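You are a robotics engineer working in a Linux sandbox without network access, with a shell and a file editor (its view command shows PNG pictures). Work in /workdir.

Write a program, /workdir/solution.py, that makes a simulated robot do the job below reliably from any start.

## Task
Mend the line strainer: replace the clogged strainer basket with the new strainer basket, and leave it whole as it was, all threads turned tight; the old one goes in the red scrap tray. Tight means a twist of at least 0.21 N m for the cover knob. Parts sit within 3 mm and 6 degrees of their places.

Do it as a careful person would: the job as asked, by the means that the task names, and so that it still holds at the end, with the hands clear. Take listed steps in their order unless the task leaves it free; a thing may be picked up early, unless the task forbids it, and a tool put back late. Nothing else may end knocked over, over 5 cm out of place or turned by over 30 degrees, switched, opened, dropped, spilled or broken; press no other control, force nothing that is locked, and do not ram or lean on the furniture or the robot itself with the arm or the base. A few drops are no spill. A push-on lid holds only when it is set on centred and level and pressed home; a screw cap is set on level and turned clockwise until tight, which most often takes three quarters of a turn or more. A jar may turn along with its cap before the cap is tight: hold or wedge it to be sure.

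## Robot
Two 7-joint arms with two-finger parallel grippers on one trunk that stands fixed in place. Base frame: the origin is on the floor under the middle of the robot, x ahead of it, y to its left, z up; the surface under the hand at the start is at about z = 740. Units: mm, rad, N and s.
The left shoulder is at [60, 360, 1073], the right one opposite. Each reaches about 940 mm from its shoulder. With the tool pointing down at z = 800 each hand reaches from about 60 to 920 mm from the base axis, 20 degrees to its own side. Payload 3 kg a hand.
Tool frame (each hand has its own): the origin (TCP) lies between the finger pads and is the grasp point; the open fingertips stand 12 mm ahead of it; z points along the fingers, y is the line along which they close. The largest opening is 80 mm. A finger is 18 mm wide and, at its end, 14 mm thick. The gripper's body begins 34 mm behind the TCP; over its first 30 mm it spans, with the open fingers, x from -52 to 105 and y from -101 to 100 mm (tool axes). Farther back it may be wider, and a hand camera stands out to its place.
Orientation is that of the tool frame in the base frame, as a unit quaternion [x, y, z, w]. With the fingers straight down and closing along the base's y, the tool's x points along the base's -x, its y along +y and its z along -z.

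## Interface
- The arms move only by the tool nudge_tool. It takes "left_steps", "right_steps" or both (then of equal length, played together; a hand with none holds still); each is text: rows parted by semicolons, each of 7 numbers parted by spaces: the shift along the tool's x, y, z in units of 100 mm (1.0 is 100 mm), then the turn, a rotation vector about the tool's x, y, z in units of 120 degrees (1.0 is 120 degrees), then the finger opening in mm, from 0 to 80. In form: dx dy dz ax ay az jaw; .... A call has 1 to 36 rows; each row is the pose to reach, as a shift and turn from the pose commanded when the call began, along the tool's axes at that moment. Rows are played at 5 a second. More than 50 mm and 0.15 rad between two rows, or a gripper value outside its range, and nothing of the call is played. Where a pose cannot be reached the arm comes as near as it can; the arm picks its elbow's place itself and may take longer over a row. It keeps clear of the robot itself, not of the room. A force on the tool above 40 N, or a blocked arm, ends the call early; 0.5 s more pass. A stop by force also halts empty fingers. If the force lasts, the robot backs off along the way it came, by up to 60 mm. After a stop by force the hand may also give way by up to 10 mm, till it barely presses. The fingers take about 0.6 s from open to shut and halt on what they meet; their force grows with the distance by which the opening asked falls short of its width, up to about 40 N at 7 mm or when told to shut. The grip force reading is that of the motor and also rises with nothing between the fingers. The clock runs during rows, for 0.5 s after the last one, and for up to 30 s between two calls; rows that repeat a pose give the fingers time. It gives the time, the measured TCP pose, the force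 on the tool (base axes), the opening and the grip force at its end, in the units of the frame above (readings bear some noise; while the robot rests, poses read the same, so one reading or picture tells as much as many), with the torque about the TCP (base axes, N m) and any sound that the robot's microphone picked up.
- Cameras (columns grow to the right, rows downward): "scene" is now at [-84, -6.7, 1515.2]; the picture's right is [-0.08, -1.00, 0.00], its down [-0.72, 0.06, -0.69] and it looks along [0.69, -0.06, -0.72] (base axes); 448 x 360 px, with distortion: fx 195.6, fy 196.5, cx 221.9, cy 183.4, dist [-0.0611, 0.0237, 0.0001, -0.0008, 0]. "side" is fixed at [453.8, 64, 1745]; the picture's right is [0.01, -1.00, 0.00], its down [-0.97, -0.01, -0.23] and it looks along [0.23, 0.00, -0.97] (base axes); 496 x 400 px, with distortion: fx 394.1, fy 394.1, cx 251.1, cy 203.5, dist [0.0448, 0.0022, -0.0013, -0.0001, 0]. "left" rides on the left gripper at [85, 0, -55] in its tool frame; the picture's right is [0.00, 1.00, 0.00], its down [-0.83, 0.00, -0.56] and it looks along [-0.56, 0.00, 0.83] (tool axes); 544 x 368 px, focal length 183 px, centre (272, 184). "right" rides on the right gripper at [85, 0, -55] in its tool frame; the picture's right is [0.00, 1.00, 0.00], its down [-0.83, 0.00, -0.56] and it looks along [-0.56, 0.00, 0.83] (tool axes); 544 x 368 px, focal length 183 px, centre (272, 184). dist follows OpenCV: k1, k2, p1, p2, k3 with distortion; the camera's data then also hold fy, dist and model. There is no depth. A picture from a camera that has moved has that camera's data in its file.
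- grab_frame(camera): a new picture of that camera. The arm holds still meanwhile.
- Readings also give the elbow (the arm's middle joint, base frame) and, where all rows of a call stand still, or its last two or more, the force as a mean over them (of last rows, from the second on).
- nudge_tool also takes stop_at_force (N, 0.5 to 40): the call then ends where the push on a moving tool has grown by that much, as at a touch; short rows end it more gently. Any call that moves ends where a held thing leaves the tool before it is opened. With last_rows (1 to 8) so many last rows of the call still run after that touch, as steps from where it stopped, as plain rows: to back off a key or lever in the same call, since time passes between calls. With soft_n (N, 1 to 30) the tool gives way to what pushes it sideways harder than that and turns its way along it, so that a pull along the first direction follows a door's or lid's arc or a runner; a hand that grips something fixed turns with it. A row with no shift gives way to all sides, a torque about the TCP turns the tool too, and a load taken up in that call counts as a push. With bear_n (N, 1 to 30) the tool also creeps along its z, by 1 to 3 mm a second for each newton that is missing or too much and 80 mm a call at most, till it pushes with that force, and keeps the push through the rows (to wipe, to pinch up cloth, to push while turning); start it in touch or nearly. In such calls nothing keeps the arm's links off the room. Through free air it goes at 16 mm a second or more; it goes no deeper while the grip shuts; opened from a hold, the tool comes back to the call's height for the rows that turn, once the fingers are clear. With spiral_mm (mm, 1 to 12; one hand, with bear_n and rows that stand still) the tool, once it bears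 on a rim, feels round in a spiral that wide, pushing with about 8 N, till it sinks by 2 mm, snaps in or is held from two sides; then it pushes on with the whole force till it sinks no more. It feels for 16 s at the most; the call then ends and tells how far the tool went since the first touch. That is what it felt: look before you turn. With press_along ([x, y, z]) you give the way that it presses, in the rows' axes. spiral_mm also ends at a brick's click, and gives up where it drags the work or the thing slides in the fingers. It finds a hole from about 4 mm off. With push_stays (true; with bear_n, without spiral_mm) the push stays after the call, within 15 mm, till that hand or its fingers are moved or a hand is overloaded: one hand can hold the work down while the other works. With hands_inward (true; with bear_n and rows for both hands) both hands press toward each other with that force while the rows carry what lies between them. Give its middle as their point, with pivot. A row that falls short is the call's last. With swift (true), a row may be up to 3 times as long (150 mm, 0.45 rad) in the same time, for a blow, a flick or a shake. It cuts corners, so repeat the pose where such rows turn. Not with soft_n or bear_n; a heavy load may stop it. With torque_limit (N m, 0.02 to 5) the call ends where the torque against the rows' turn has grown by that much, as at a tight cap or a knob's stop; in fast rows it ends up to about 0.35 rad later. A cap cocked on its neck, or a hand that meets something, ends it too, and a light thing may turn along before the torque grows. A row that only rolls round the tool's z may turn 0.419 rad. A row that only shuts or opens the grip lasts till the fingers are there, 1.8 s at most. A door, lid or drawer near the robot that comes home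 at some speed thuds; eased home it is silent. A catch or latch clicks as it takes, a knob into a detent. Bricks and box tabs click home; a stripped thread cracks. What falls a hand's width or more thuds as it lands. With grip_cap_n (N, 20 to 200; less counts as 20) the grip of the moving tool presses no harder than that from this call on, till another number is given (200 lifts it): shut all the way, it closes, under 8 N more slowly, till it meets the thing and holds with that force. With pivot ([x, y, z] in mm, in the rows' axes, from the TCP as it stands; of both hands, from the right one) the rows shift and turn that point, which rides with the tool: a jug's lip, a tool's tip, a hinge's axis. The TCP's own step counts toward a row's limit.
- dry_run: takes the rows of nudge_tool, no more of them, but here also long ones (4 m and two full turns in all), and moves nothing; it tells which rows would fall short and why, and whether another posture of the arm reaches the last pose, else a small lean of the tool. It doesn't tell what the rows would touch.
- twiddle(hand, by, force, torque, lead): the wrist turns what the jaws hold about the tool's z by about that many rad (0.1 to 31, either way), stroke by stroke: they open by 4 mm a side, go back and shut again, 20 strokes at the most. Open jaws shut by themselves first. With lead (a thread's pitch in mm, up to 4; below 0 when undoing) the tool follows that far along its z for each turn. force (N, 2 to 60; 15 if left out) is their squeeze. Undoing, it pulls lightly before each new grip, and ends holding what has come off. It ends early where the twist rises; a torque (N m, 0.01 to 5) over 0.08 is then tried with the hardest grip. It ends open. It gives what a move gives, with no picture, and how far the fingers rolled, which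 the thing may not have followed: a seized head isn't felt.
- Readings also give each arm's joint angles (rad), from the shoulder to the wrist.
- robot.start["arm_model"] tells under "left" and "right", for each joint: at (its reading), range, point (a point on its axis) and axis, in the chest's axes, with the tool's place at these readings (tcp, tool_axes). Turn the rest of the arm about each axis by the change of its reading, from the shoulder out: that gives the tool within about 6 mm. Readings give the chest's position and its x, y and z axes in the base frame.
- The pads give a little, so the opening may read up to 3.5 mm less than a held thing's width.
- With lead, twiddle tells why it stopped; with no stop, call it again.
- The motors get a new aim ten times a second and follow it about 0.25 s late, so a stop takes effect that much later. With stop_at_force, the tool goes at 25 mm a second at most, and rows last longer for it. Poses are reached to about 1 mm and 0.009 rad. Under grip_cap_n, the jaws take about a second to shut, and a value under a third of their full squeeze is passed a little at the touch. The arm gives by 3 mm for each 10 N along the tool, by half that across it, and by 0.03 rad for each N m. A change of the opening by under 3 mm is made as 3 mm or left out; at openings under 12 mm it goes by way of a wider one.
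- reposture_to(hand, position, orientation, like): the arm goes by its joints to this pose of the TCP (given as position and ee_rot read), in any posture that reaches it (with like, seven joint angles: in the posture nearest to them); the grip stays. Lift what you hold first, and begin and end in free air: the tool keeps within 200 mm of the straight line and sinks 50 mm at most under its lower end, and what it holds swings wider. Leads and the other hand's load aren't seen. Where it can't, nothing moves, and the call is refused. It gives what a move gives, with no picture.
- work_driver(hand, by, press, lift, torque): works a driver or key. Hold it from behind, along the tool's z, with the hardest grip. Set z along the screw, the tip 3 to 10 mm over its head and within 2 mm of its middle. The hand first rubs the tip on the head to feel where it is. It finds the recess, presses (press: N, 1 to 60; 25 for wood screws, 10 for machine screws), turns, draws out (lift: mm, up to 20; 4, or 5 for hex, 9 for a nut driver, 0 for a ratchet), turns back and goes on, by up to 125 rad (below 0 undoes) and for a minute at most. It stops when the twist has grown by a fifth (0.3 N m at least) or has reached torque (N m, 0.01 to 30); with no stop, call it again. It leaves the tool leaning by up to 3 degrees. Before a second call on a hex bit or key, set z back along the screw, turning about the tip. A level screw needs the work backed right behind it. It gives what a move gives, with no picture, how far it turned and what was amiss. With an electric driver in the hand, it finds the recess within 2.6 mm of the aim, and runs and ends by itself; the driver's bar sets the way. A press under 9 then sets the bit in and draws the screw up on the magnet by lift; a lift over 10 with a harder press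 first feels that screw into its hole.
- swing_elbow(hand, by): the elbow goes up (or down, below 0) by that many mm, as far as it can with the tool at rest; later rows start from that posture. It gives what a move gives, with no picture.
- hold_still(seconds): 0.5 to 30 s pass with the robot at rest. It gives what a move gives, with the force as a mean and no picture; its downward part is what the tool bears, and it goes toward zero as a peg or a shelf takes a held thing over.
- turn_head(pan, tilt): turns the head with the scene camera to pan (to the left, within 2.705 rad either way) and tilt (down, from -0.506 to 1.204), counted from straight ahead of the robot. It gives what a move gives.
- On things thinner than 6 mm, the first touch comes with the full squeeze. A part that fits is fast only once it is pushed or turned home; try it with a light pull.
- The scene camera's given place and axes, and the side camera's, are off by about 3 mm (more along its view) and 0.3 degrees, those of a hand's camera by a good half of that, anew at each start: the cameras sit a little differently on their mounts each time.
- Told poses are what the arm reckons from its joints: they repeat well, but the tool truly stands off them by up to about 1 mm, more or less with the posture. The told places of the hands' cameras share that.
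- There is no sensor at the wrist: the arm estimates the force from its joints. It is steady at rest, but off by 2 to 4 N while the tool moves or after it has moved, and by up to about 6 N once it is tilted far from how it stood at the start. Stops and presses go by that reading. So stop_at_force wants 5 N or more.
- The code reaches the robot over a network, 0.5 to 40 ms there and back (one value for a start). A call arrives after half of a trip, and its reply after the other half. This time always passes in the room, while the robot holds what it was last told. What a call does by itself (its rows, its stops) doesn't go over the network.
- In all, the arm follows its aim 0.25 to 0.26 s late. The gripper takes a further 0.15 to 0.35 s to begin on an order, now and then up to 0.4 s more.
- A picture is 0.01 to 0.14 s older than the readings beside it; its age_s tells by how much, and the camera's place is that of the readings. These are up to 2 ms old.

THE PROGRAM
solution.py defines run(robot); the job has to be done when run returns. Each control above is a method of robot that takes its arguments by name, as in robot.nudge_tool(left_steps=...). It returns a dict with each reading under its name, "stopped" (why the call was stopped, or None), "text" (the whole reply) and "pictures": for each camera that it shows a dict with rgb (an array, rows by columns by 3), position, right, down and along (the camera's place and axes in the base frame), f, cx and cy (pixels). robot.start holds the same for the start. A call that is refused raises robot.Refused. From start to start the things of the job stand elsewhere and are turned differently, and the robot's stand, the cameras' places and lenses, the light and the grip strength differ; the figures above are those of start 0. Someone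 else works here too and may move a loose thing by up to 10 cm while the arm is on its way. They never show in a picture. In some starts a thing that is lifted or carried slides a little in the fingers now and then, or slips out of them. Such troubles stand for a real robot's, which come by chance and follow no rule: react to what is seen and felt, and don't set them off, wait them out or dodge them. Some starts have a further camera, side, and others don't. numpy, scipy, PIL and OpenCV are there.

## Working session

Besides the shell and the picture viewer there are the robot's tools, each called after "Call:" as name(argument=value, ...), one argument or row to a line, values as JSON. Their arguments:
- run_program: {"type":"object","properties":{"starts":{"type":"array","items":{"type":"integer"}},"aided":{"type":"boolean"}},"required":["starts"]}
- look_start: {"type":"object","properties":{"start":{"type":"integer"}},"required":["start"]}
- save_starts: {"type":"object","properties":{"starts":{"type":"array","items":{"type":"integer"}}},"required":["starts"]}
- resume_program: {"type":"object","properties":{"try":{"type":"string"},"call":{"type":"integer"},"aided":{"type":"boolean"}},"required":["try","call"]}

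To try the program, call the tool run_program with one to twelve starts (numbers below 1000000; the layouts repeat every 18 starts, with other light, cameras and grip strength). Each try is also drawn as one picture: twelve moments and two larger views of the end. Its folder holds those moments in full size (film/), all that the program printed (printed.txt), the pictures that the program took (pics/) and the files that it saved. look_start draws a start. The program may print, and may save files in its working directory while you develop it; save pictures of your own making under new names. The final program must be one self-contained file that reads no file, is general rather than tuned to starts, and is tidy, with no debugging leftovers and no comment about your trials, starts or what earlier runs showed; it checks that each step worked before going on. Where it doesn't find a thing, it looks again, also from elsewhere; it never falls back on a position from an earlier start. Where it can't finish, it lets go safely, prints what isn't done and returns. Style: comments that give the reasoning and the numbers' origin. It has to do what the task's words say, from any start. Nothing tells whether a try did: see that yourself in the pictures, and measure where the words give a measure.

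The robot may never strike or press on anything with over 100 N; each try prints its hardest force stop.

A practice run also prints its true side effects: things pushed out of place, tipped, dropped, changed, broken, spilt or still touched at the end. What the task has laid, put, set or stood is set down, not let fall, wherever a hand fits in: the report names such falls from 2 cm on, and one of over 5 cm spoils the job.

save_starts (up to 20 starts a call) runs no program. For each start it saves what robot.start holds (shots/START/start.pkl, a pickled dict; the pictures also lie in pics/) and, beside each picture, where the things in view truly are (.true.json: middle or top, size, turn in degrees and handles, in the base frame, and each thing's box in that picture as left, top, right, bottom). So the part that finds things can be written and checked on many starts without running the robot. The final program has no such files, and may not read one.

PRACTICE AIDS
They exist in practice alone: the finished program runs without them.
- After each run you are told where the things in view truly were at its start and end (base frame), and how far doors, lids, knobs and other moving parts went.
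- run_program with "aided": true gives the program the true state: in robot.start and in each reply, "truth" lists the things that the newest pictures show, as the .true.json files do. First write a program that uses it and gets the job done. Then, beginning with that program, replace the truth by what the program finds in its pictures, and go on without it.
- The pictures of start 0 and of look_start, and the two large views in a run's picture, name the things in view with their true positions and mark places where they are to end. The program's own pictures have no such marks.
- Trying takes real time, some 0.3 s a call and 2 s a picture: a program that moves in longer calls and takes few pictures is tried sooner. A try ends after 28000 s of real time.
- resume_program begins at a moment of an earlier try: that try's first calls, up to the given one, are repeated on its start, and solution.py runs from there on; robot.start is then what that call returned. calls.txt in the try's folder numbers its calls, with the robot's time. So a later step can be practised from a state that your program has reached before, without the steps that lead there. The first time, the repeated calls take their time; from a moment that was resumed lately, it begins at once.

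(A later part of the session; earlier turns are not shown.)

```bash
cd /workdir && cat dev/p0_head.py dev/p1_shape.py dev/p2_view.py
```

```text
import collections
import functools
import math

import cv2
import numpy as np
from scipy.spatial import ConvexHull, cKDTree
from scipy.spatial.transform import Rotation

UP = np.array([0.0, 0.0, 1.0])
FLAT = np.array([1.0, 1.0, 0.0])
TABLE = 740.0     # height of the work surface, from the robot's data
NEAREST = 330.0   # with x under this a hand would meet the robot's own trunk
FARTHEST = 1000.0   # shoulders at x = 60, and 940 mm of reach


class Trouble(Exception):
    """A step did not work."""


def turn(vector):
    """Rotation matrix of a rotation vector."""
    return cv2.Rodrigues(np.array(vector, float))[0]


def wrap(angle, period=2 * math.pi):
    return (angle + period / 2) % period - period / 2


def length(vector):
    return float(np.linalg.norm(vector))


def unit(vector):
    return vector / (np.linalg.norm(vector, axis=-1, keepdims=True) + 1e-9)


class Pose:
    """A place (mm) and the axes that go with it, as the columns of R."""

    def __init__(self, p, R=None):
        self.p = np.array(p, float)
        self.R = np.eye(3) if R is None else np.array(R, float)

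    def __call__(self, points):
        return np.asarray(points, float) @ self.R.T + self.p

    def local(self, points):
        return (np.asarray(points, float) - self.p) @ self.R

    def __matmul__(self, other):
        return Pose(self(other.p), self.R @ other.R)

    def inverse(self):
        return Pose(-self.p @ self.R, self.R.T)

    def moved(self, shift):
        return Pose(self.p + shift, self.R)

    def spun(self, angle):
        """Turned about its own z."""
        return Pose(self.p, self.R @ turn(UP * angle))

    @property
    def yaw(self):
        return math.atan2(self.R[1, 0], self.R[0, 0])

    @property
    def tilt(self):
        return math.acos(np.clip(self.R[2, 2], -1, 1))


def standing(p, yaw=0.0):
    return Pose(p, turn(UP * yaw))


# ---------------------------------------------------------------------------
# Shapes: what things look like and where they stand in the way
# ---------------------------------------------------------------------------

# How an edge shows: weights on the change of (R, G, B) from inside to outside.
# Bare steel mirrors its surroundings, so its edges may go either way (EITHER).
DARK, LIGHT, BLUE, RED, EITHER = range(5)
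EDGE_WEIGHTS = np.array([[1, 1, 1], [-1, -1, -1], [2, 0, -2], [-2, 2, 0], [1, 1, 1]], np.float32) / 3


def ring(radius, z, x=0.0, y=0.0, n=32):
    a = np.arange(n) * 2 * math.pi / n
    return np.column_stack([x + radius * np.cos(a), y + radius * np.sin(a), np.full(n, z)])


def lathe(*profile, **where):
    """Corners of a round body given by (radius, z) pairs."""
    return np.vstack([ring(r, z, **where) for r, z in profile])


def box(xs, ys, zs):
    """Every combination of these coordinates: a box's corners, or a grid."""
    return np.stack(np.meshgrid(xs, ys, zs, indexing="ij"), -1).reshape(-1, 3).astype(float)


class Shape:
    """Convex solids, whose outlines show as edges and which hide what lies behind them,
    and closed marks (rims, holes) on them. Each comes as (points, edge kind, pixels between
    samples); a solid of kind None only hides. `hollows` are in the way, but hide nothing."""

    def __init__(self, solids, marks=(), hollows=()):
        self.solids, self.marks = list(solids), list(marks)
        self.bodies = [solid[0] for solid in self.solids] + list(hollows)
        self.points = np.vstack(self.bodies)
        self.faces = [np.unique(ConvexHull(body).equations.round(4), axis=0) for body in self.bodies]
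        self.low, self.high = self.points.min(0), self.points.max(0)
        self.middle, self.size = (self.low + self.high) / 2, (self.high - self.low).max()

    def free_share(self, eye, points, margin, hollows=False):
        """How much of the way from the eye to each point (shape's frame) is free
        of the solids, grown by margin: 1 where the point is in sight."""
        free = np.ones(len(points))
        for faces in self.faces if hollows else self.faces[:len(self.solids)]:
            room = margin - faces[:, 3] - faces[:, :3] @ eye
            rate = faces[:, :3] @ (points - eye).T
            at = room[:, None] / np.where(abs(rate) < 1e-9, 1e-9, rate)
            enter = np.where(rate < 0, at, 0).max(0)
            leave = np.where(rate >= 0, at, 1).min(0)
            free = np.where(enter < leave, np.minimum(free, enter), free)
        return free

    def skin(self):
        """Points about 5 mm apart all over the surface."""
        points = [self.points]
        for corners, faces in zip(self.bodies, self.faces):
            grid = box(*(np.linspace(a, b, int((b - a) / 5) + 2) for a, b in zip(corners.min(0), corners.max(0))))
            outside = (grid @ faces[:, :3].T + faces[:, 3]).max(1)
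            points.append(grid[(outside < 0.1) & (outside > -3)])
        return np.vstack(points)

    def edges(self, pose, view, screened=True):
        """Samples of the edges that face the camera (and, if `screened`, that nothing
        hides): points (base frame), outward directions in the picture and edge kinds."""
        points, normals, kinds = [np.zeros((0, 3))], [np.zeros((0, 2))], [np.zeros(0, int)]
        for corners, kind, spacing in self.solids + self.marks:
            if kind is None:
                continue
            uv, depth = view.project(pose(corners))
            if depth.min() < 15:
                continue
            loop = cv2.convexHull(uv.astype(np.float32), returnPoints=False)[:, 0]
            loop = np.r_[loop, loop[0]]
            step = np.diff(uv[loop], axis=0)
            run = np.r_[0, np.cumsum(np.linalg.norm(step, axis=1))]
            count = int(np.clip(run[-1] / spacing, 4, 400))
            at = np.interp((np.arange(count) + 0.5) * run[-1] / count, run, np.arange(len(run)))
            i, part = at.astype(int), (at % 1)[:, None]
            points.append(corners[loop[i]] * (1 - part) + corners[loop[i + 1]] * part)
            normals.append(unit(step[i] @ [[0, -1], [1, 0]]))
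            kinds.append(np.full(count, kind))
        points, normals, kinds = np.vstack(points), np.vstack(normals), np.concatenate(kinds)
        seen = self.free_share(pose.local(view.eye.p), points, -0.6) == 1
        if screened:
            seen &= view.shows(pose(points), self)
        return pose(points[seen]), normals[seen], kinds[seen]


class Ground:
    """Heights of the table and of the things on it, all grown by `margin`, on a
    2 mm grid over what the arms reach. What lies under a thing counts as solid."""

    CORNER, CELL = np.array([-200.0, -1400.0]), 2.0

    def __init__(self, things, margin):
        self.z = np.full((800, 1400), TABLE + margin, np.float32)
        for shape, pose in things:
            corners = pose(shape.points)
            (i0, j0), (i1, j1) = self.cells(corners.min(0) - 2 * margin), self.cells(corners.max(0) + 2 * margin)
            feet = box(np.arange(i0, i1 + 1), np.arange(j0, j1 + 1), (0,)) * self.CELL + [*self.CORNER, TABLE]
            far = 1e6   # looking down from this high, the lines of sight are plumb
            free = shape.free_share(pose.local(pose.p + UP * far), pose.local(feet), margin, hollows=True)
            patch = self.z[i0:i1 + 1, j0:j1 + 1]
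            np.maximum(patch, (TABLE + (1 - free) * far).reshape(patch.shape), out=patch, casting="unsafe")

    def cells(self, points):
        index = ((points[..., :2] - self.CORNER) / self.CELL + 0.5).astype(int)
        return np.clip(index, 0, np.array(self.z.shape) - 1).T

    def height(self, points):
        return self.z[tuple(self.cells(points))]

    def lift(self, points):
        """How far these points have to rise to be clear; below 0 they have room to spare."""
        return float((self.height(points) - points[:, 2]).max())

    def lifts(self, points, shifts):
        """The same for each of these level shifts of the points."""
        strides = np.array([self.z.shape[1], 1])
        cells = strides @ self.cells(points) + (shifts[:, :2] / self.CELL).round().astype(int) @ strides[:, None]
        return (self.z.take(cells, mode="clip") - points[:, 2].astype(np.float32)).max(1)


# ---------------------------------------------------------------------------
# Pictures, and fitting shapes to them
# ---------------------------------------------------------------------------

# The hand camera in the tool frame, from the robot's data (axes: right, down, along).
MOUNT = Pose([85, 0, -54.5], [[0, -0.8269, -0.5623], [1, 0, 0], [0, -0.5623, 0.8269]])
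CONTRAST = 0.06   # least step of an edge, as a share of the brightness; grain gives about 0.02
CHANCE = 0.2      # the support that an outline gets by chance among other things' edges


def finger_outlines(jaw):
    """The two fingers as convex corner sets in the tool frame: pad, then shank."""
    outlines = []
    for side in (1, -1):
        pad = box((-9, 9), (jaw / 2, jaw / 2 + 14.5), (-6, 11))
        shank = np.vstack([box((-9, 9), (jaw / 2 + 7, jaw / 2 + 16), (-5,)),
                           box((-11, 11), (jaw / 2 + 11, jaw / 2 + 32), (-24,)),
                           box((-11, 11), (jaw / 2 + 9, jaw / 2 + 34), (-36,))])
        outlines += [pad * [1, side, 1], shank * [1, side, 1]]
    return outlines


class View:
    """A hand camera's picture. `mount` is where that camera really sits in the
    tool frame; `things` are the parts that may hide others."""

    def __init__(self, picture, tcp, jaw, mount, things=()):
        # The place is the arm's own reading, by which it is also steered; the axes
        # come with the picture, which gives them to more digits.
        u, _, vt = np.linalg.svd(np.column_stack([picture[k] for k in ("right", "down", "along")]))
        self.tool = Pose(tcp, u @ vt @ MOUNT.R.T)
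        self.rgb = np.asarray(picture["rgb"], np.float32)
        self.f = picture["f"]
        self.centre = np.array([picture["cx"], picture["cy"]]) - 0.5   # array indices count from pixel middles
        self.jaw, self.things = jaw, things
        self.held = {part: part.pose for part in things if isinstance(part.base, Arm)}
        self.smooth = cv2.GaussianBlur(self.rgb, (0, 0), 0.6)
        self.level = cv2.GaussianBlur(self.rgb.mean(2), (0, 0), 3) + 12
        self._slopes, self._edgy = {}, None
        self.set_mount(mount)

    def set_mount(self, mount):
        self.eye = self.tool @ mount
        # Pixels where the fingers or the gripper's body stand before the scene.
        self.own = np.zeros(self.rgb.shape[:2], np.uint8)
        for corners in finger_outlines(self.jaw):
            self.paint(self.own, self.tool(corners))
        self.own[int(self.project(self.tool([[20, 0, -36]]))[0][0, 1]):] = 1
        self.own = cv2.dilate(self.own, np.ones((5, 5), np.uint8))
        self.own[:4] = self.own[:, :4] = self.own[:, -4:] = 1

    def project(self, points):
        q = self.eye.local(points)
        return self.f * q[..., :2] / np.maximum(q[..., 2:], 1) + self.centre, q[..., 2]

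    def paint(self, mask, corners):
        uv, depth = self.project(corners)
        if depth.min() > 5:
            cv2.fillConvexPoly(mask, cv2.convexHull(uv.round().astype(np.int32)), 1)

    def on_level(self, uv, z):
        """Where the rays through these pixels meet the height z."""
        uv = np.atleast_2d(uv)
        rays = np.column_stack([(uv - self.centre) / self.f, np.ones(len(uv))]) @ self.eye.R.T
        return self.eye.p + rays * ((z - self.eye.p[2]) / np.minimum(rays[:, 2], -1e-3))[:, None]

    def pixels(self, uv):
        """Nearest (rows, columns), kept inside the picture."""
        h, w = self.own.shape
        return (np.clip(uv[..., 1] + 0.5, 0, h - 1).astype(int),
                np.clip(uv[..., 0] + 0.5, 0, w - 1).astype(int))

    def shows(self, points, of=None):
        """Which points are in plain sight; the shape that they are `of` doesn't hide them."""
        seen = self.own[self.pixels(self.project(points)[0])] == 0
        for part in self.things:
            pose = self.held.get(part) or part.pose
            if pose is not None and part.shape is not of:
                seen &= part.shape.free_share(pose.local(self.eye.p), pose.local(points), 0.3) == 1
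        return seen

    def find_edges(self, uv, normals, kinds, reach):
        """Look along each normal, `reach` pixels either way, for the best edge of
        its kind. Gives its distance (to a fraction of a pixel) and contrast."""
        s = np.arange(-reach - 1.75, reach + 1.76, 0.25)
        line = uv[:, None] + normals[:, None] * s[:, None]
        aside = (normals @ [[0, 0.8], [-0.8, 0]])[:, None]
        colour = sum(cv2.remap(self.smooth, (line + k * aside).astype(np.float32), None, cv2.INTER_LINEAR,
                               borderMode=cv2.BORDER_REPLICATE) for k in (-1, 0, 1)) / 3
        value = np.einsum("nsc,nc->ns", colour, EDGE_WEIGHTS[kinds])
        step, s = value[:, 8:] - value[:, :-8], s[4:-4]
        step = np.where((kinds == EITHER)[:, None], abs(step), step) / self.level[self.pixels(uv)][:, None]
        # Among edges that are all clear the nearer one wins, not the stronger one.
        peak = (step[:, 3:-3] >= step[:, 2:-4]) & (step[:, 3:-3] >= step[:, 4:-2])
        merit = np.sqrt(np.maximum(step[:, 3:-3], 0)) * peak * np.exp(-0.5 * (s[3:-3] / (0.8 * reach)) ** 2)
        i, rows = merit.argmax(1) + 3, np.arange(len(uv))
        top = np.maximum(step[rows[:, None], i[:, None] + np.arange(-3, 4)] - 0.6 * step[rows, i][:, None], 1e-9)
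        return s[i] + 0.25 * top @ np.arange(-3, 4) / top.sum(1), step[rows, i] * (merit.max(1) > 0)

    def slopes(self, blur):
        """Change of colour to the right and downward, for each edge kind, at this
        blur (pixels); a clear edge gives 1. Where the hand is, it is 0."""
        if blur not in self._slopes:
            soft = cv2.GaussianBlur(self.rgb, (0, 0), blur) @ EDGE_WEIGHTS.T
            scale = (self.own == 0) * (blur + 0.5) / (8 * 0.8 * CONTRAST * self.level)
            self._slopes[blur] = [cv2.Sobel(soft, -1, *d) * scale[..., None] for d in ((1, 0), (0, 1))]
        return self._slopes[blur]

    def support(self, points, normals, kinds, blur):
        """How well edges of these kinds and directions lie near these points, 0 to 1."""
        at = self.pixels(self.project(points)[0]) + (kinds,)
        gx, gy = (g[at] for g in self.slopes(blur))
        across = gx * normals[:, 0] + gy * normals[:, 1]
        along = gx * normals[:, 1] - gy * normals[:, 0]
        return np.clip(np.where(kinds == EITHER, abs(across), across) - 2 * abs(along), 0, 1)

    def clutter(self, corners):
        """How many pixels of clear edges lie within the outline of these corners."""
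        inside = np.zeros_like(self.own)
        self.paint(inside, corners)
        if self._edgy is None:
            self._edgy = (np.hypot(*self.slopes(1)).max(2) > 1.5).astype(np.uint8)
        return cv2.countNonZero(inside & self._edgy)


class HeadView(View):
    """The head camera's picture with its distortion taken out; too coarse for any but large things."""

    def __init__(self, picture, things):
        lens, plain = (np.array([[picture["f"], 0, picture["cx"] - 0.5], [0, fy, picture["cy"] - 0.5], [0, 0, 1]])
                       for fy in (picture.get("fy", picture["f"]), picture["f"]))
        rgb = cv2.undistort(np.asarray(picture["rgb"]), lens, picture.get("dist"), None, plain)
        super().__init__({**picture, "rgb": rgb}, picture["position"], 0, Pose([0, 0, 0], MOUNT.R), things)

    def set_mount(self, mount):
        self.eye = self.tool @ mount
        self.own = np.ones(self.rgb.shape[:2], np.uint8)
        self.own[4:-4, 4:-4] = 0


def pad_edges(jaw):
    """Points on the borders of the dark finger pads, directions along those
    borders, and a point inside the pad, in the tool frame. The sizes are measured
    from hand-camera pictures; y counts outward from the pad's face."""
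    borders = [((8.5, 2.5, 10.1), (8.5, 7.7, 10.1)), ((8.5, 9.24, 8.6), (8.5, 9.4, -3.6)),
               ((5.5, 8.11, -5.07), (-6.5, 8.11, -5.07)), ((-8.5, 2, -5.07), (-8.5, 6.6, -5.07))]
    points, along, inside = [], [], []
    for side in (1, -1):
        for ends in borders:
            a, b = (np.add(ends, [0, jaw / 2, 0])) * [1, side, 1]
            points.append(np.linspace(a, b, 8))
            along.append(np.tile(b - a, (8, 1)))
            inside.append(np.tile([0, side * (jaw / 2 + 4), 0], (8, 1)))
    return np.vstack(points), np.vstack(along), np.vstack(inside)


def edge_rows(view, points, normals, motions):
    """Pixels that each point moves along its normal, for each of the motions."""
    uv = view.project(points)[0]
    return np.column_stack([((view.project(points + 1e-3 * m)[0] - uv) * normals).sum(1) / 1e-3 for m in motions])


def robust_step(rows, offsets, weights, scale, prior, pull):
    """Least squares that ignores stray edges (Cauchy weights), with a prior."""
    step = np.zeros(rows.shape[1])
    for widen in (4, 2, 1, 1):
        w = weights / (1 + ((offsets - rows @ step) / (scale * widen)) ** 2) ** 2
        step = np.linalg.solve(rows.T @ (rows * w[:, None]) + np.diag(prior), rows.T @ (w * offsets) + prior * pull)
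    return step


def calibrate(views):
    """Where the camera really sits on its hand, from the finger pads in its pictures.
    The pads lie at the grasp point, so the error vanishes just where it matters.
    Gives the mount and the share of the pads' edges that agree with it."""
    spread = np.array([1, 1, 1.8, 0.003, 0.003, 0.003])   # how far the mounts are said to be off (mm, rad)
    total, mount, agree = np.zeros(6), MOUNT, 0.0
    for reach in (8, 6, 4, 2.5, 2, 2):
        rows, offsets, weights = [], [], []
        for view in views:
            view.eye = view.tool @ mount
            points, along, inside = pad_edges(view.jaw)
            uv, ahead, within = (view.project(view.tool(p))[0] for p in (points, points + 1e-3 * along, inside))
            normals = unit((ahead - uv) @ [[0, -1], [1, 0]])
            normals *= np.sign(((uv - within) * normals).sum(1))[:, None]
            offset, contrast = view.find_edges(uv, normals, np.full(len(uv), DARK), reach)
            points, axes = view.tool(points), view.eye.R.T
            motions = [-a for a in axes] + [-np.cross(a, points - view.eye.p) for a in axes]
            rows.append(edge_rows(view, points, normals, motions))
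            offsets.append(offset)
            weights.append(contrast > 4 * CONTRAST)
        rows, offsets, weights = np.vstack(rows), np.concatenate(offsets), np.concatenate(weights)
        total += robust_step(rows, offsets, weights / 0.3 ** 2, reach / 4, 1 / spread ** 2, -total)
        mount = MOUNT @ Pose(total[:3], turn(total[3:]))
        agree = np.mean(weights & (abs(offsets) < 0.6))
    return mount, agree


class Match:
    """A pose, how many of the shape's edge samples were found there, and what share
    that is of those in sight. `merit` ranks rivals: a missing edge counts against."""

    def __init__(self, pose, found=0, sought=0):
        self.pose, self.found, self.share = pose, found, found / max(sought, 1)
        self.merit = found - 0.6 * (sought - found) if found else -math.inf


def fit(shape, pose, views, freedom, reaches=(5, 3, 2, 1.5, 1.5), frame=None):
    """Move a shape until its edges lie on those in the views. `freedom` says how far it
    may be from `pose`: three shifts (mm) along and three turns (rad) about the axes of
    `frame` (else the base's axes, at the shape's middle), 0 where it is known."""
    free = np.flatnonzero(freedom)
    prior, total = 1 / np.array(freedom, float)[free] ** 2, np.zeros(6)
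    for reach in reaches:
        about = frame or Pose(pose(shape.middle))
        rows, offsets, weights = [], [], []
        for view in views:
            points, normals, kinds = shape.edges(pose, view)
            if len(points):
                offset, contrast = view.find_edges(view.project(points)[0], normals, kinds, reach)
                motions = [about.R[:, k] if k < 3 else np.cross(about.R[:, k - 3], points - about.p) for k in free]
                rows.append(edge_rows(view, points, normals, motions))
                offsets.append(offset)
                weights.append(np.clip(contrast / CONTRAST - 0.5, 0, 2) / 2)
        if sum(map(len, offsets)) < 15:
            return Match(pose)
        rows, offsets, weights = np.vstack(rows), np.concatenate(offsets), np.concatenate(weights)
        step = np.zeros(6)
        step[free] = robust_step(rows, offsets, weights, reach / 2.5, prior, -total[free])
        total += step
        pose = about @ Pose(step[:3], turn(step[3:])) @ about.inverse() @ pose
    found = (weights > 0.25) & (abs(offsets - rows @ step[free]) < 0.9)
    return Match(pose, found.sum(), len(found))


def evidence(shape, pose, views, blur=1):
    """A quick measure of how well a pose agrees with the views."""
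    return sum((view.support(*shape.edges(pose, view), blur) - CHANCE).sum() for view in views)


# What may bear a thing that is looked for, and what is surely in its way (both are Grounds).
Footing = collections.namedtuple("Footing", "bearing firm")


def scan(shape, attitudes, views, tile, half, footing=None):
    """Slide the shape, in each attitude, over the square that lies `half` mm to each side of `tile`,
    and over the things of the `footing` there. Gives the best (support, pose, blur) of each."""
    reach = half + shape.size / 2
    steps = np.arange(-reach, reach, 4)
    top = max(0.0, footing.bearing.lift(tile + box(steps, steps, (0,)))) if footing else 0.0
    room = tile + box((-reach, reach), (-reach, reach), (0, top + shape.high[2]))
    blurs, pitch = {}, half
    for view in views:
        pixel = view.project(tile + UP * top / 2)[1] / view.f
        if pixel > 0.2 and view.clutter(room) >= shape.size / pixel:
            # Blurred by a thirtieth of its size, a shape is still found when 5 degrees off.
            blurs[view] = int(np.clip(shape.size / pixel / 30 + 0.5, 1, 4))
            pitch = min(pitch, 1.4 * blurs[view] * pixel)
    steps = np.linspace(-half, half, int(2 * half / pitch) + 2)
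    grid, best = box(steps, steps, (0,)), []
    for attitude in attitudes if blurs else ():
        start, shifts = attitude.moved(tile), grid
        if top > 1:
            lifts, least = (ground.lifts(start(shape.skin), grid) for ground in footing)
            # Studs go into holes and stems into recesses, so it may lie lower than the heights say.
            shifts = np.vstack([(grid + UP * (lifts - sink)[:, None])[lifts > sink - 1] for sink in (0, 7, 14)]
                               + [grid[least < np.minimum(1, lifts - 3)]])
        middle, total = shifts.mean(0), np.zeros(len(shifts))
        for view, blur in blurs.items():
            points, normals, kinds = (a[::blur] for a in shape.edges(start.moved(middle), view, screened=False))
            if len(points) > 10:
                support = view.support(points + (shifts - middle)[:, None], normals, kinds, blur).mean(1)
                total += np.maximum(support - CHANCE, 0)
        best.append((total.max(), start.moved(shifts[total.argmax()]), max(blurs.values())))
    return sorted(best, key=lambda lead: -lead[0])
```

```bash
cd /workdir && cat dev/p4_arm.py; cat dev/hook.py dev/ld.py lg2.sh dev/ed.py dev/dropb.py; ls runs | tail -12
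```

```text
# ---------------------------------------------------------------------------
# Moving an arm
# ---------------------------------------------------------------------------

DOWN = np.diag([-1.0, 1.0, -1.0])   # fingers down, camera on the side of -x
TOUCH = 6.0                         # N; the force reading is off by up to 4 N while the arm moves
WRIST = lathe((60, 0), (52, -30), (30, -52), (8, -60), n=16)   # the wrist's underside, about its middle
STILL = (np.zeros(3), np.zeros(3))


@functools.lru_cache(None)
def hand_skin(jaw):
    """The hand's surface in the tool frame. The spans are from the robot's data; the lower
    corners of the camera and of the box opposite it were measured by touch."""
    body = box((-32, 32), (-101, 101), (-34, -110))
    corners = ((-52, -45), (-32, -34), (32, -34), (95.5, -49), (105, -60))
    camera = np.vstack([box((x,), (-24, 24), (z, -110)) for x, z in corners])
    flange = lathe((50, -110), (50, -160), n=16)
    return Shape([(solid, None, 0) for solid in finger_outlines(jaw) + [body, camera, flange]]).skin


def tilt_of(pose):
    """The least rotation that takes fingers that point straight down to those of this pose."""
    axis = np.cross(-UP, pose.R[:, 2])
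    return unit(axis) * math.atan2(length(axis), -pose.R[2, 2])


def drawn_back(hand):
    """The hand 30 mm back along its fingers, which brings their tips clear of what they held."""
    return hand.moved(-30 * hand.R[:, 2])


def paced(states, step):
    """States along the line through these, `step` mm and 0.12 rad apart at most (a row may turn 0.15)."""
    gaps = np.diff(states, axis=0)
    swing = np.linalg.norm(gaps[:, 3:6], axis=1) + abs(gaps[:, 6])
    run = np.r_[0, np.cumsum(np.maximum(np.linalg.norm(gaps[:, :3], axis=1) / step, swing / 0.12) + 1e-9)]
    at = np.linspace(0, run[-1], int(run[-1]) + 2)
    return np.column_stack([np.interp(at, run, column) for column in np.transpose(states)])


class Arm:
    """One arm. Its roll is the hand's turn about the fingers, anticlockwise from above,
    and 0 with the camera toward the shoulder. A state is a pose as seven numbers (place,
    tilt, heading), between which the hand turns the way that its last joint allows."""

    def __init__(self, robot, readings, name):
        self.robot, self.readings, self.name = robot, readings, name
        self.side = 1 if name == "left" else -1
        model = robot.start["arm_model"][name]
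        self.shoulder = np.add(readings["chest position"], model["point"][0] @ np.array(readings["chest axes"]))
        low, high = sorted(self.side * np.array(model["range"][6]))
        self.rolls = low + 0.15, high - 0.15   # at the joint's very end the hand drifts off its place
        self.jaw = min(80.0, round(float(self.read("grip_width"))))
        self.mount, self.load = MOUNT, None
        self.first_posture, self.cramped = self.read("joint angles").tolist(), False

    def read(self, what):
        return np.array(self.readings[f"{self.name}_{what}"], float)

    @property
    def pose(self):
        return Pose(self.read("position"), Rotation.from_quat(self.read("ee_rot")).as_matrix())

    def bearing(self, p):
        return math.atan2(p[1] - self.shoulder[1], p[0] - self.shoulder[0])

    def at(self, p, roll=0.0):
        """The hand at p, pointing straight down."""
        return Pose(p, turn(UP * (self.bearing(p) + roll)) @ DOWN)

    def unwrap(self, roll):
        middle = sum(self.rolls) / 2
        return wrap(roll - middle) + middle

    def roll_of(self, pose):
        return self.unwrap(Pose(pose.p, turn(-tilt_of(pose)) @ pose.R @ DOWN).yaw - self.bearing(pose.p))

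    def state(self, pose):
        return np.r_[pose.p, tilt_of(pose), self.roll_of(pose) + self.bearing(pose.p)]

    @staticmethod
    def pose_of(state):
        return Pose(state[:3], turn(state[3:6]) @ turn(UP * state[6]) @ DOWN)

    def wrist(self, pose):
        """Where the wrist lies with the hand at this pose and the elbow up, and whether the
        joints allow it. From the arm's model: the wrist is 207 mm behind the TCP and 88 mm
        aside; upper arm 327, forearm 393, its axis 0.21 rad steeper than the line to the wrist."""
        along, forearm = pose.R[:, 2], unit((pose.p - self.shoulder) * FLAT)
        for _ in range(3):
            aside = unit(along * (forearm @ along) - forearm)
            wrist = pose.p - 207 * along + 88 * aside
            span, ahead = length(wrist - self.shoulder), unit((wrist - self.shoulder) * FLAT)
            bend = math.acos(min(1.0, (span ** 2 + 393 ** 2 - 327 ** 2) / (2 * 393 * span)))
            dip = math.asin((wrist - self.shoulder)[2] / span) - bend - 0.21
            forearm = ahead * math.cos(dip) + UP * math.sin(dip)
        roll = self.unwrap(math.atan2(aside @ pose.R[:, 1], aside @ pose.R[:, 0]))
        # With the hand in line with the forearm the wrist would flip over.
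        bent = along @ (ahead * math.sin(dip) - UP * math.cos(dip)) > 0.15
        rolled = all(self.rolls[0] <= r <= self.rolls[1] for r in (roll, self.roll_of(pose)))
        # Farther across, it would meet the other arm, which waits 430 mm to its own side.
        free = pose.p[0] > NEAREST and min(pose.p[1] * self.side, wrist[1] * self.side) > -210
        return wrist, 250 < span < 708 and bent and rolled and free

    def reaches(self, pose):
        return self.wrist(pose)[1]

    def skin(self, pose, jaw=None):
        """The surface of wrist, hand and load with the hand at this pose."""
        points = [self.wrist(pose)[0] + WRIST, pose(hand_skin(jaw or self.jaw or self.width))]
        if self.load is not None:
            points.append((pose @ self.load.local)(self.load.shape.skin))
        return np.vstack(points)

    @property
    def width(self):
        return round(float(self.read("grip_width")))

    def play(self, rows, **feel):
        """Play (shift, rotation vector) rows; gives why they were stopped, if they were."""
        text = "; ".join(" ".join(f"{v:.5f}" for v in (*shift / 100, *spin / (2 * math.pi / 3), self.jaw))
                         for shift, spin in rows)
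        try:
            self.readings.update(self.robot.nudge_tool(**{f"{self.name}_steps": text}, **feel))
        except self.robot.Refused as refusal:
            raise Trouble(f"a move was refused: {refusal}")
        if self.load is not None and self.width < self.load.grip.width - 6:
            part, self.load = self.load, None
            part.lose()
            raise Trouble(f"the {part.name} slipped out of the fingers")
        return self.readings["stopped"]

    def follow(self, states, step, rest=2, **feel):
        """Go through these states; the arm lags by 0.25 s, so the last one is repeated."""
        poses = [self.pose_of(state) for state in paced([self.state(self.pose), *states], step)[1:]]
        poses += poses[-1:] * rest
        for first in range(0, len(poses), 36):
            back = self.pose.inverse()
            rows = [(q.p, Rotation.from_matrix(q.R).as_rotvec()) for q in (back @ q for q in poses[first:first + 36])]
            stopped = self.play(rows, **feel)
            if stopped:
                return stopped

    def go(self, goal, by=(), step=25.0, within=1.2):
        """A move through free air, made good until it ends `within` so many mm. The arm
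        sticks within 0.6 mm of its aim, so much less than a millimetre can't be had."""
        for _ in range(4):
            stopped = self.follow([*by, self.state(goal)], step)
            if stopped:
                raise Trouble(f"the {self.name} arm was stopped on its way: {stopped}")
            off, by = goal.inverse() @ self.pose, ()
            miss = length(off.p) + 60 * length(Rotation.from_matrix(off.R).as_rotvec())
            if miss < within:
                return
        if miss > max(3, within):
            self.cramped = True
            raise Trouble(f"the {self.name} arm falls {miss:.0f} mm short")

    def unwind(self, goal):
        """Go by the joints, back into the posture that the arm began with. On the way the tool
        may sink by 50 mm, so it first rises that far over the goal, as well as it can."""
        self.follow([self.state(self.pose.moved(UP * max(5, goal.p[2] + 50 - self.pose.p[2])))], 15)
        self.cramped = False
        try:
            self.readings.update(self.robot.reposture_to(hand=self.name, position=goal.p.tolist(), like=self.first_posture,
                                                         orientation=Rotation.from_matrix(goal.R).as_quat().tolist()))
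        except self.robot.Refused as refusal:
            raise Trouble(f"the {self.name} arm can't be unwound: {refusal}")

    def feel(self, goal, force=TOUCH, step=4.0, by=()):
        """Move slowly; tells whether the hand met something."""
        return self.follow([*by, self.state(goal)], step, rest=1, stop_at_force=force) is not None

    def blocked(self, goal, by=()):
        """Move slowly where nothing should be in the way; tells whether something was.
        The error of the force reading alone may stop the hand once, so it takes two stops."""
        return self.feel(goal, step=5, by=by) and self.feel(goal)

    def spin(self, angle, step=0.4, rest=0, rise=0.0, **feel):
        """Rise, then roll about the fingers, anticlockwise from above; gives why it stopped, if it did."""
        count = int(abs(angle) / step) + 1
        rows = [(-UP * rise, -UP * angle * i / count) for i in range(0 if rise else 1, count + 1)]
        stopped = self.play(rows + rows[-1:] * rest, **feel)
        if stopped and not feel:
            raise Trouble(f"the {self.name} hand was stopped while it turned: {stopped}")
        return stopped

    def open(self, jaw):
        """A stop by force also halts the fingers, so the opening is checked."""
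        self.jaw, self.load = jaw, None
        for _ in range(3):
            if abs(self.width - jaw) <= 1.5:
                return
            self.play([STILL])
        if self.width < jaw - 3:
            raise Trouble(f"the {self.name} hand doesn't open")

    def shut_on(self, part, grip):
        self.jaw, part.grip = 0, grip
        for _ in range(2):
            self.play([STILL])
            if abs(self.width - grip.width) <= 3.5:
                return
        if self.width < 3:   # something else was taken for it, so the next match has to be better
            part.sure = min(part.sure + 0.05, SURE + 0.1)
            part.lose()
        raise Trouble(f"the fingers missed the {part.name}")


# ===== development hooks (not in the final file) =====
import pickle,builtins,time,traceback
np.set_printoptions(precision=1,suppress=True,linewidth=200)
_out=open('out.txt','w')
def note(*a):
    _out.write('[%d t%.0f] '%(TAP.n,TAP.t)+' '.join(map(str,a))+'\n'); _out.flush()
def print(*a):
    note('##',*a)
    if not str(a[0]).startswith(('Done','A knob')): builtins.print('[%d]'%TAP.n,*a)
TRUE={'housing':'strainer housing','scrap tray':'red scrap tray','cover':'strainer cover','knob':'cover knob','clogged basket':'clogged strainer basket','new basket':'new strainer basket','leaflet':'leaflet'}
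class Tap:
    def __init__(s,robot): s.r=robot; s.start=robot.start; s.Refused=robot.Refused; s.truth=robot.start.get('truth') or []; s.n=0; s.t=0; s.k=0; s.log=open('log.txt','w')
    def __getattr__(s,name):
        def f(**k):
            o=getattr(s.r,name)(**k); s.n+=1
            if o.get('truth'): s.truth=o['truth']
            s.t=o.get('t',s.t)
            h='left' if 'left_steps' in k else 'right'
            if name=='nudge_tool':
                s.log.write('%d t%.1f %s r%d %s p%s F%s T%s w%s q%s %s\n'%(s.n,s.t,h[0],k[h+'_steps'].count(';')+1,' '.join('%s=%s'%(a[:4],b) for a,b in k.items() if 'steps' not in a),o[h+'_position'],o[h+'_force'],o[h+'_torque'],o[h+'_grip_width'],[round(q,2) for q in o[h+'_joint angles'][2:]],o['stopped'] or ''))
                s.log.write('      '+' '.join('%s%s y%d t%d'%(t['name'][:3]+t['name'][-3:],[int(c) for c in t['centre']],t['yaw'],t['tilt']) for t in s.truth if 'centre' in t)+'\n'); s.log.flush()
            return o
        return f
def err(part,pose):
    c=[t for t in TAP.truth if t['name']==TRUE[part.name] and 'centre' in t]
    if not c or pose is None: return ''
    m=pose(part.shape.middle); t=min(c,key=lambda t:length(m-t['centre']))
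    return 'err %s truetilt %d'%(m-t['centre'],t['tilt'])
def show(p): return 'None' if p is None else '%s y%.1f t%.1f'%(p.p,57.3*p.yaw,57.3*p.tilt)
def wrapm(cls,name,after):
    f=getattr(cls,name)
    def g(*a,**k):
        t=time.time(); r=f(*a,**k); after(r,time.time()-t,*a,**k); return r
    setattr(cls,name,g)
def save_view(v,dt,job,arm):
    TAP.k+=1; e=v.tool@MOUNT
    pic=dict(rgb=v.rgb.astype(np.uint8),f=v.f,cx=v.centre[0]+.5,cy=v.centre[1]+.5,right=e.R[:,0],down=e.R[:,1],along=e.R[:,2])
    pickle.dump(dict(picture=pic,hand=arm.name,tcp=v.tool.p,jaw=v.jaw,truth=TAP.truth,mount=(arm.mount.p,arm.mount.R),poses=[p.pose and (p.pose.p,p.pose.R) for p in job.parts],
        load=arm.load and job.parts.index(arm.load),call=TAP.n),open('%03d.pkl'%TAP.k,'wb'))
wrapm(Bench,'look',save_view)
_acc=Bench.accept
def acc(job,part,m):
    r=_acc(job,part,m); note('  accept',part.name,'pic',TAP.k,r,'s%.2f f%d'%(m.share,m.found),show(m.pose),err(part,m.pose)); return r
Bench.accept=acc
wrapm(Part,'search',lambda m,dt,part,views,*a:note('  search',part.name,'pic',TAP.k,'s%.2f f%d'%(m.share,m.found),show(m.pose),err(part,m.pose),'%.0fs'%dt))
wrapm(Carrier,'route',lambda p,dt,job,part,*a:note(' route None %.0fs'%dt) if p is None else note(' route',part.name,p.arm.name,'lean %.0f->%.0f roll %.1f->%.1f'%tuple([57.3*length(tilt_of(h)) for h in (part.pose@p.grasp,p.base.pose@p.seat@p.grasp)]+[p.arm.roll_of(h) for h in (part.pose@p.grasp,p.base.pose@p.seat@p.grasp)]),'h',p.grasp.p[2],'to',show(p.base.pose@p.seat),'%.1fs'%dt))
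wrapm(Planner,'push',lambda p,dt,pl:note(' push',p and (p[0].name,p[1].p,p[2].p,57.3*tilt_of(p[1]),p[0].roll_of(p[1])),'%.0fs'%dt))
_cg=Carrier.check_grip
def cg(job,arm,view):
    part=arm.load; b=part.pose; _cg(job,arm,view); a=part.pose
    note('  grip',part.name,'pic',TAP.k,'d',a.p-b.p,'rot',57.3*Rotation.from_matrix(a.R@b.R.T).as_rotvec(),err(part,a))
Carrier.check_grip=cg
_lg=Carrier.let_go
def lg(job,arm,base,seat):
    note('  let go',arm.load.name,'off',arm.load.pose.p-(base.pose@seat).p,'F',arm.read('force')); return _lg(job,arm,base,seat)
Carrier.let_go=lg
wrapm(Job,'twist',lambda r,dt,job,arm,knob,z:note('  twist',r,'zero %.2f h %.1f'%(z,knob.local.p[2])))
_run=run
def run(robot):
    global TAP
    TAP=Tap(robot)
    try: _run(TAP)
    except Exception: builtins.print(traceback.format_exc()[-1500:]); note(traceback.format_exc())
import pickle,sys,time,glob,os
exec(open('/workdir/solution.py').read())
np.set_printoptions(precision=1,suppress=True,linewidth=180)
class R: pass
def job_for(start):
    r=R(); r.start=pickle.load(open(f'/workdir/shots/{start%18}/start.pkl','rb')); return Job(r)
def load(j,run,k,set_poses=True):
    d=pickle.load(open(f'/workdir/runs/{run}/{k:03d}.pkl','rb'))
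    if set_poses:
        for p,q in zip(j.parts,d['poses']):
            p.base=Room; p.local=q and Pose(*q)
    v=View(d['picture'],d['tcp'],d['jaw'],Pose(*d['mount']),j.parts); v.d=d
    return v
def show(p): return 'None' if p is None else '%s y%.1f t%.1f'%(p.p,57.3*p.yaw,57.3*p.tilt)
def tr(v,name): return [(t['centre'],t['yaw'],t['tilt']) for t in v.d['truth'] if t['name'].startswith(name) and 'centre' in t]
def draw(views,shape,pose,out='/workdir/v/a.png',k=2,half=90):
    ims=[]
    for v in views:
        im=cv2.resize((255*(v.rgb/255)**.7).astype(np.uint8),None,fx=k,fy=k,interpolation=cv2.INTER_CUBIC)
        P,N,K=shape.edges(pose,v); uv=v.project(P)[0]
        if len(P):
            o,c=v.find_edges(uv,N,K,1.5)
            for q,a,b in zip(uv,o,c): cv2.circle(im,tuple(((q+.5)*k).astype(int).tolist()),1,(0,255,0) if abs(a)<.9 and b>CONTRAST else (255,0,0),-1)
        c=np.clip((v.project(pose(shape.middle))[0]*k).astype(int),half*k,np.array(im.shape[1::-1])-half*k); ims.append(im[c[1]-half*k:c[1]+half*k,c[0]-half*k:c[0]+half*k])
    cv2.imwrite(out,np.hstack(ims)[...,::-1])
#!/bin/bash
# lg2.sh run from to : compact log with housing and knob truth
python3 - "$@" <<'P'
import sys,re
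L=open('/workdir/runs/%s/log.txt'%sys.argv[1]).read().split('\n'); a,b=int(sys.argv[2]),int(sys.argv[3]); keys=sys.argv[4:] or ['string','covnob']
for l,t in zip(L[::2],L[1::2]):
    if a<=int(l.split()[0])<=b:
        l=re.sub(r' q\[[^]]*, ([-0-9.]+)\]',r' q\1',l).replace(', ',',')
        print(l[:150],'|',' '.join(m.replace(', ',',') for k in keys for m in re.findall(k+r'\[[^]]*\] y-?\d+ t\d+',t)).replace('string','H').replace('covnob','K').replace(' t0',''))
P
def sub(f,a,b):
    s=open(f).read(); assert s.count(a)==1,(f,s.count(a),a[:60]); open(f,'w').write(s.replace(a,b))
def between(f,a,b,new):
    s=open(f).read(); assert s.count(a)==1,(f,s.count(a),a[:60]); i=s.index(a); j=s.index(b,i); open(f,'w').write(s[:i]+new+s[j:])
P0,P1,P2,P3,P4,P5=['/workdir/dev/'+n+'.py' for n in 'p0_head p1_shape p2_view p3_parts p4_arm p5_job'.split()]


_rd2=Carrier.reach_down
DONE=set()
def rd2(job,arm,hand):
    _rd2(job,arm,hand); DROP['rows']=None
Carrier.reach_down=rd2
_rc=Carrier.round_the_corner
def rc(job,plan):
    part=plan.arm.load
    if part.name not in DONE:
        DONE.add(part.name); DROP['want']=DROP['rng'].uniform(15,105)
    return _rc(job,plan)
Carrier.round_the_corner=rc
_fl=Arm.follow
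def fl(arm,states,step,rest=2,**feel):
    if DROP.get('want') and arm.load is not None:
        h=JOB.housing.pose.p; P=paced([arm.state(arm.pose),*states],step)[1:]
        d=[length((p[:3]-h)*FLAT) for p in P]
        for i in range(1,len(d)):
            if (d[i-1]-DROP['want'])*(d[i]-DROP['want'])<=0:
                DROP['rows']=i+1; DROP['want']=None; break
    return _fl(arm,states,step,rest,**feel)
Arm.follow=fl
_sv=Bench.survey
def sv(job):
    global JOB; JOB=job; _sv(job)
Bench.survey=sv
036_start7
036_start8
037_start23
037_start25
037_start28
037_start30
037_start7
037_start8
038_start20
038_start28
038_start31
038_start7
```

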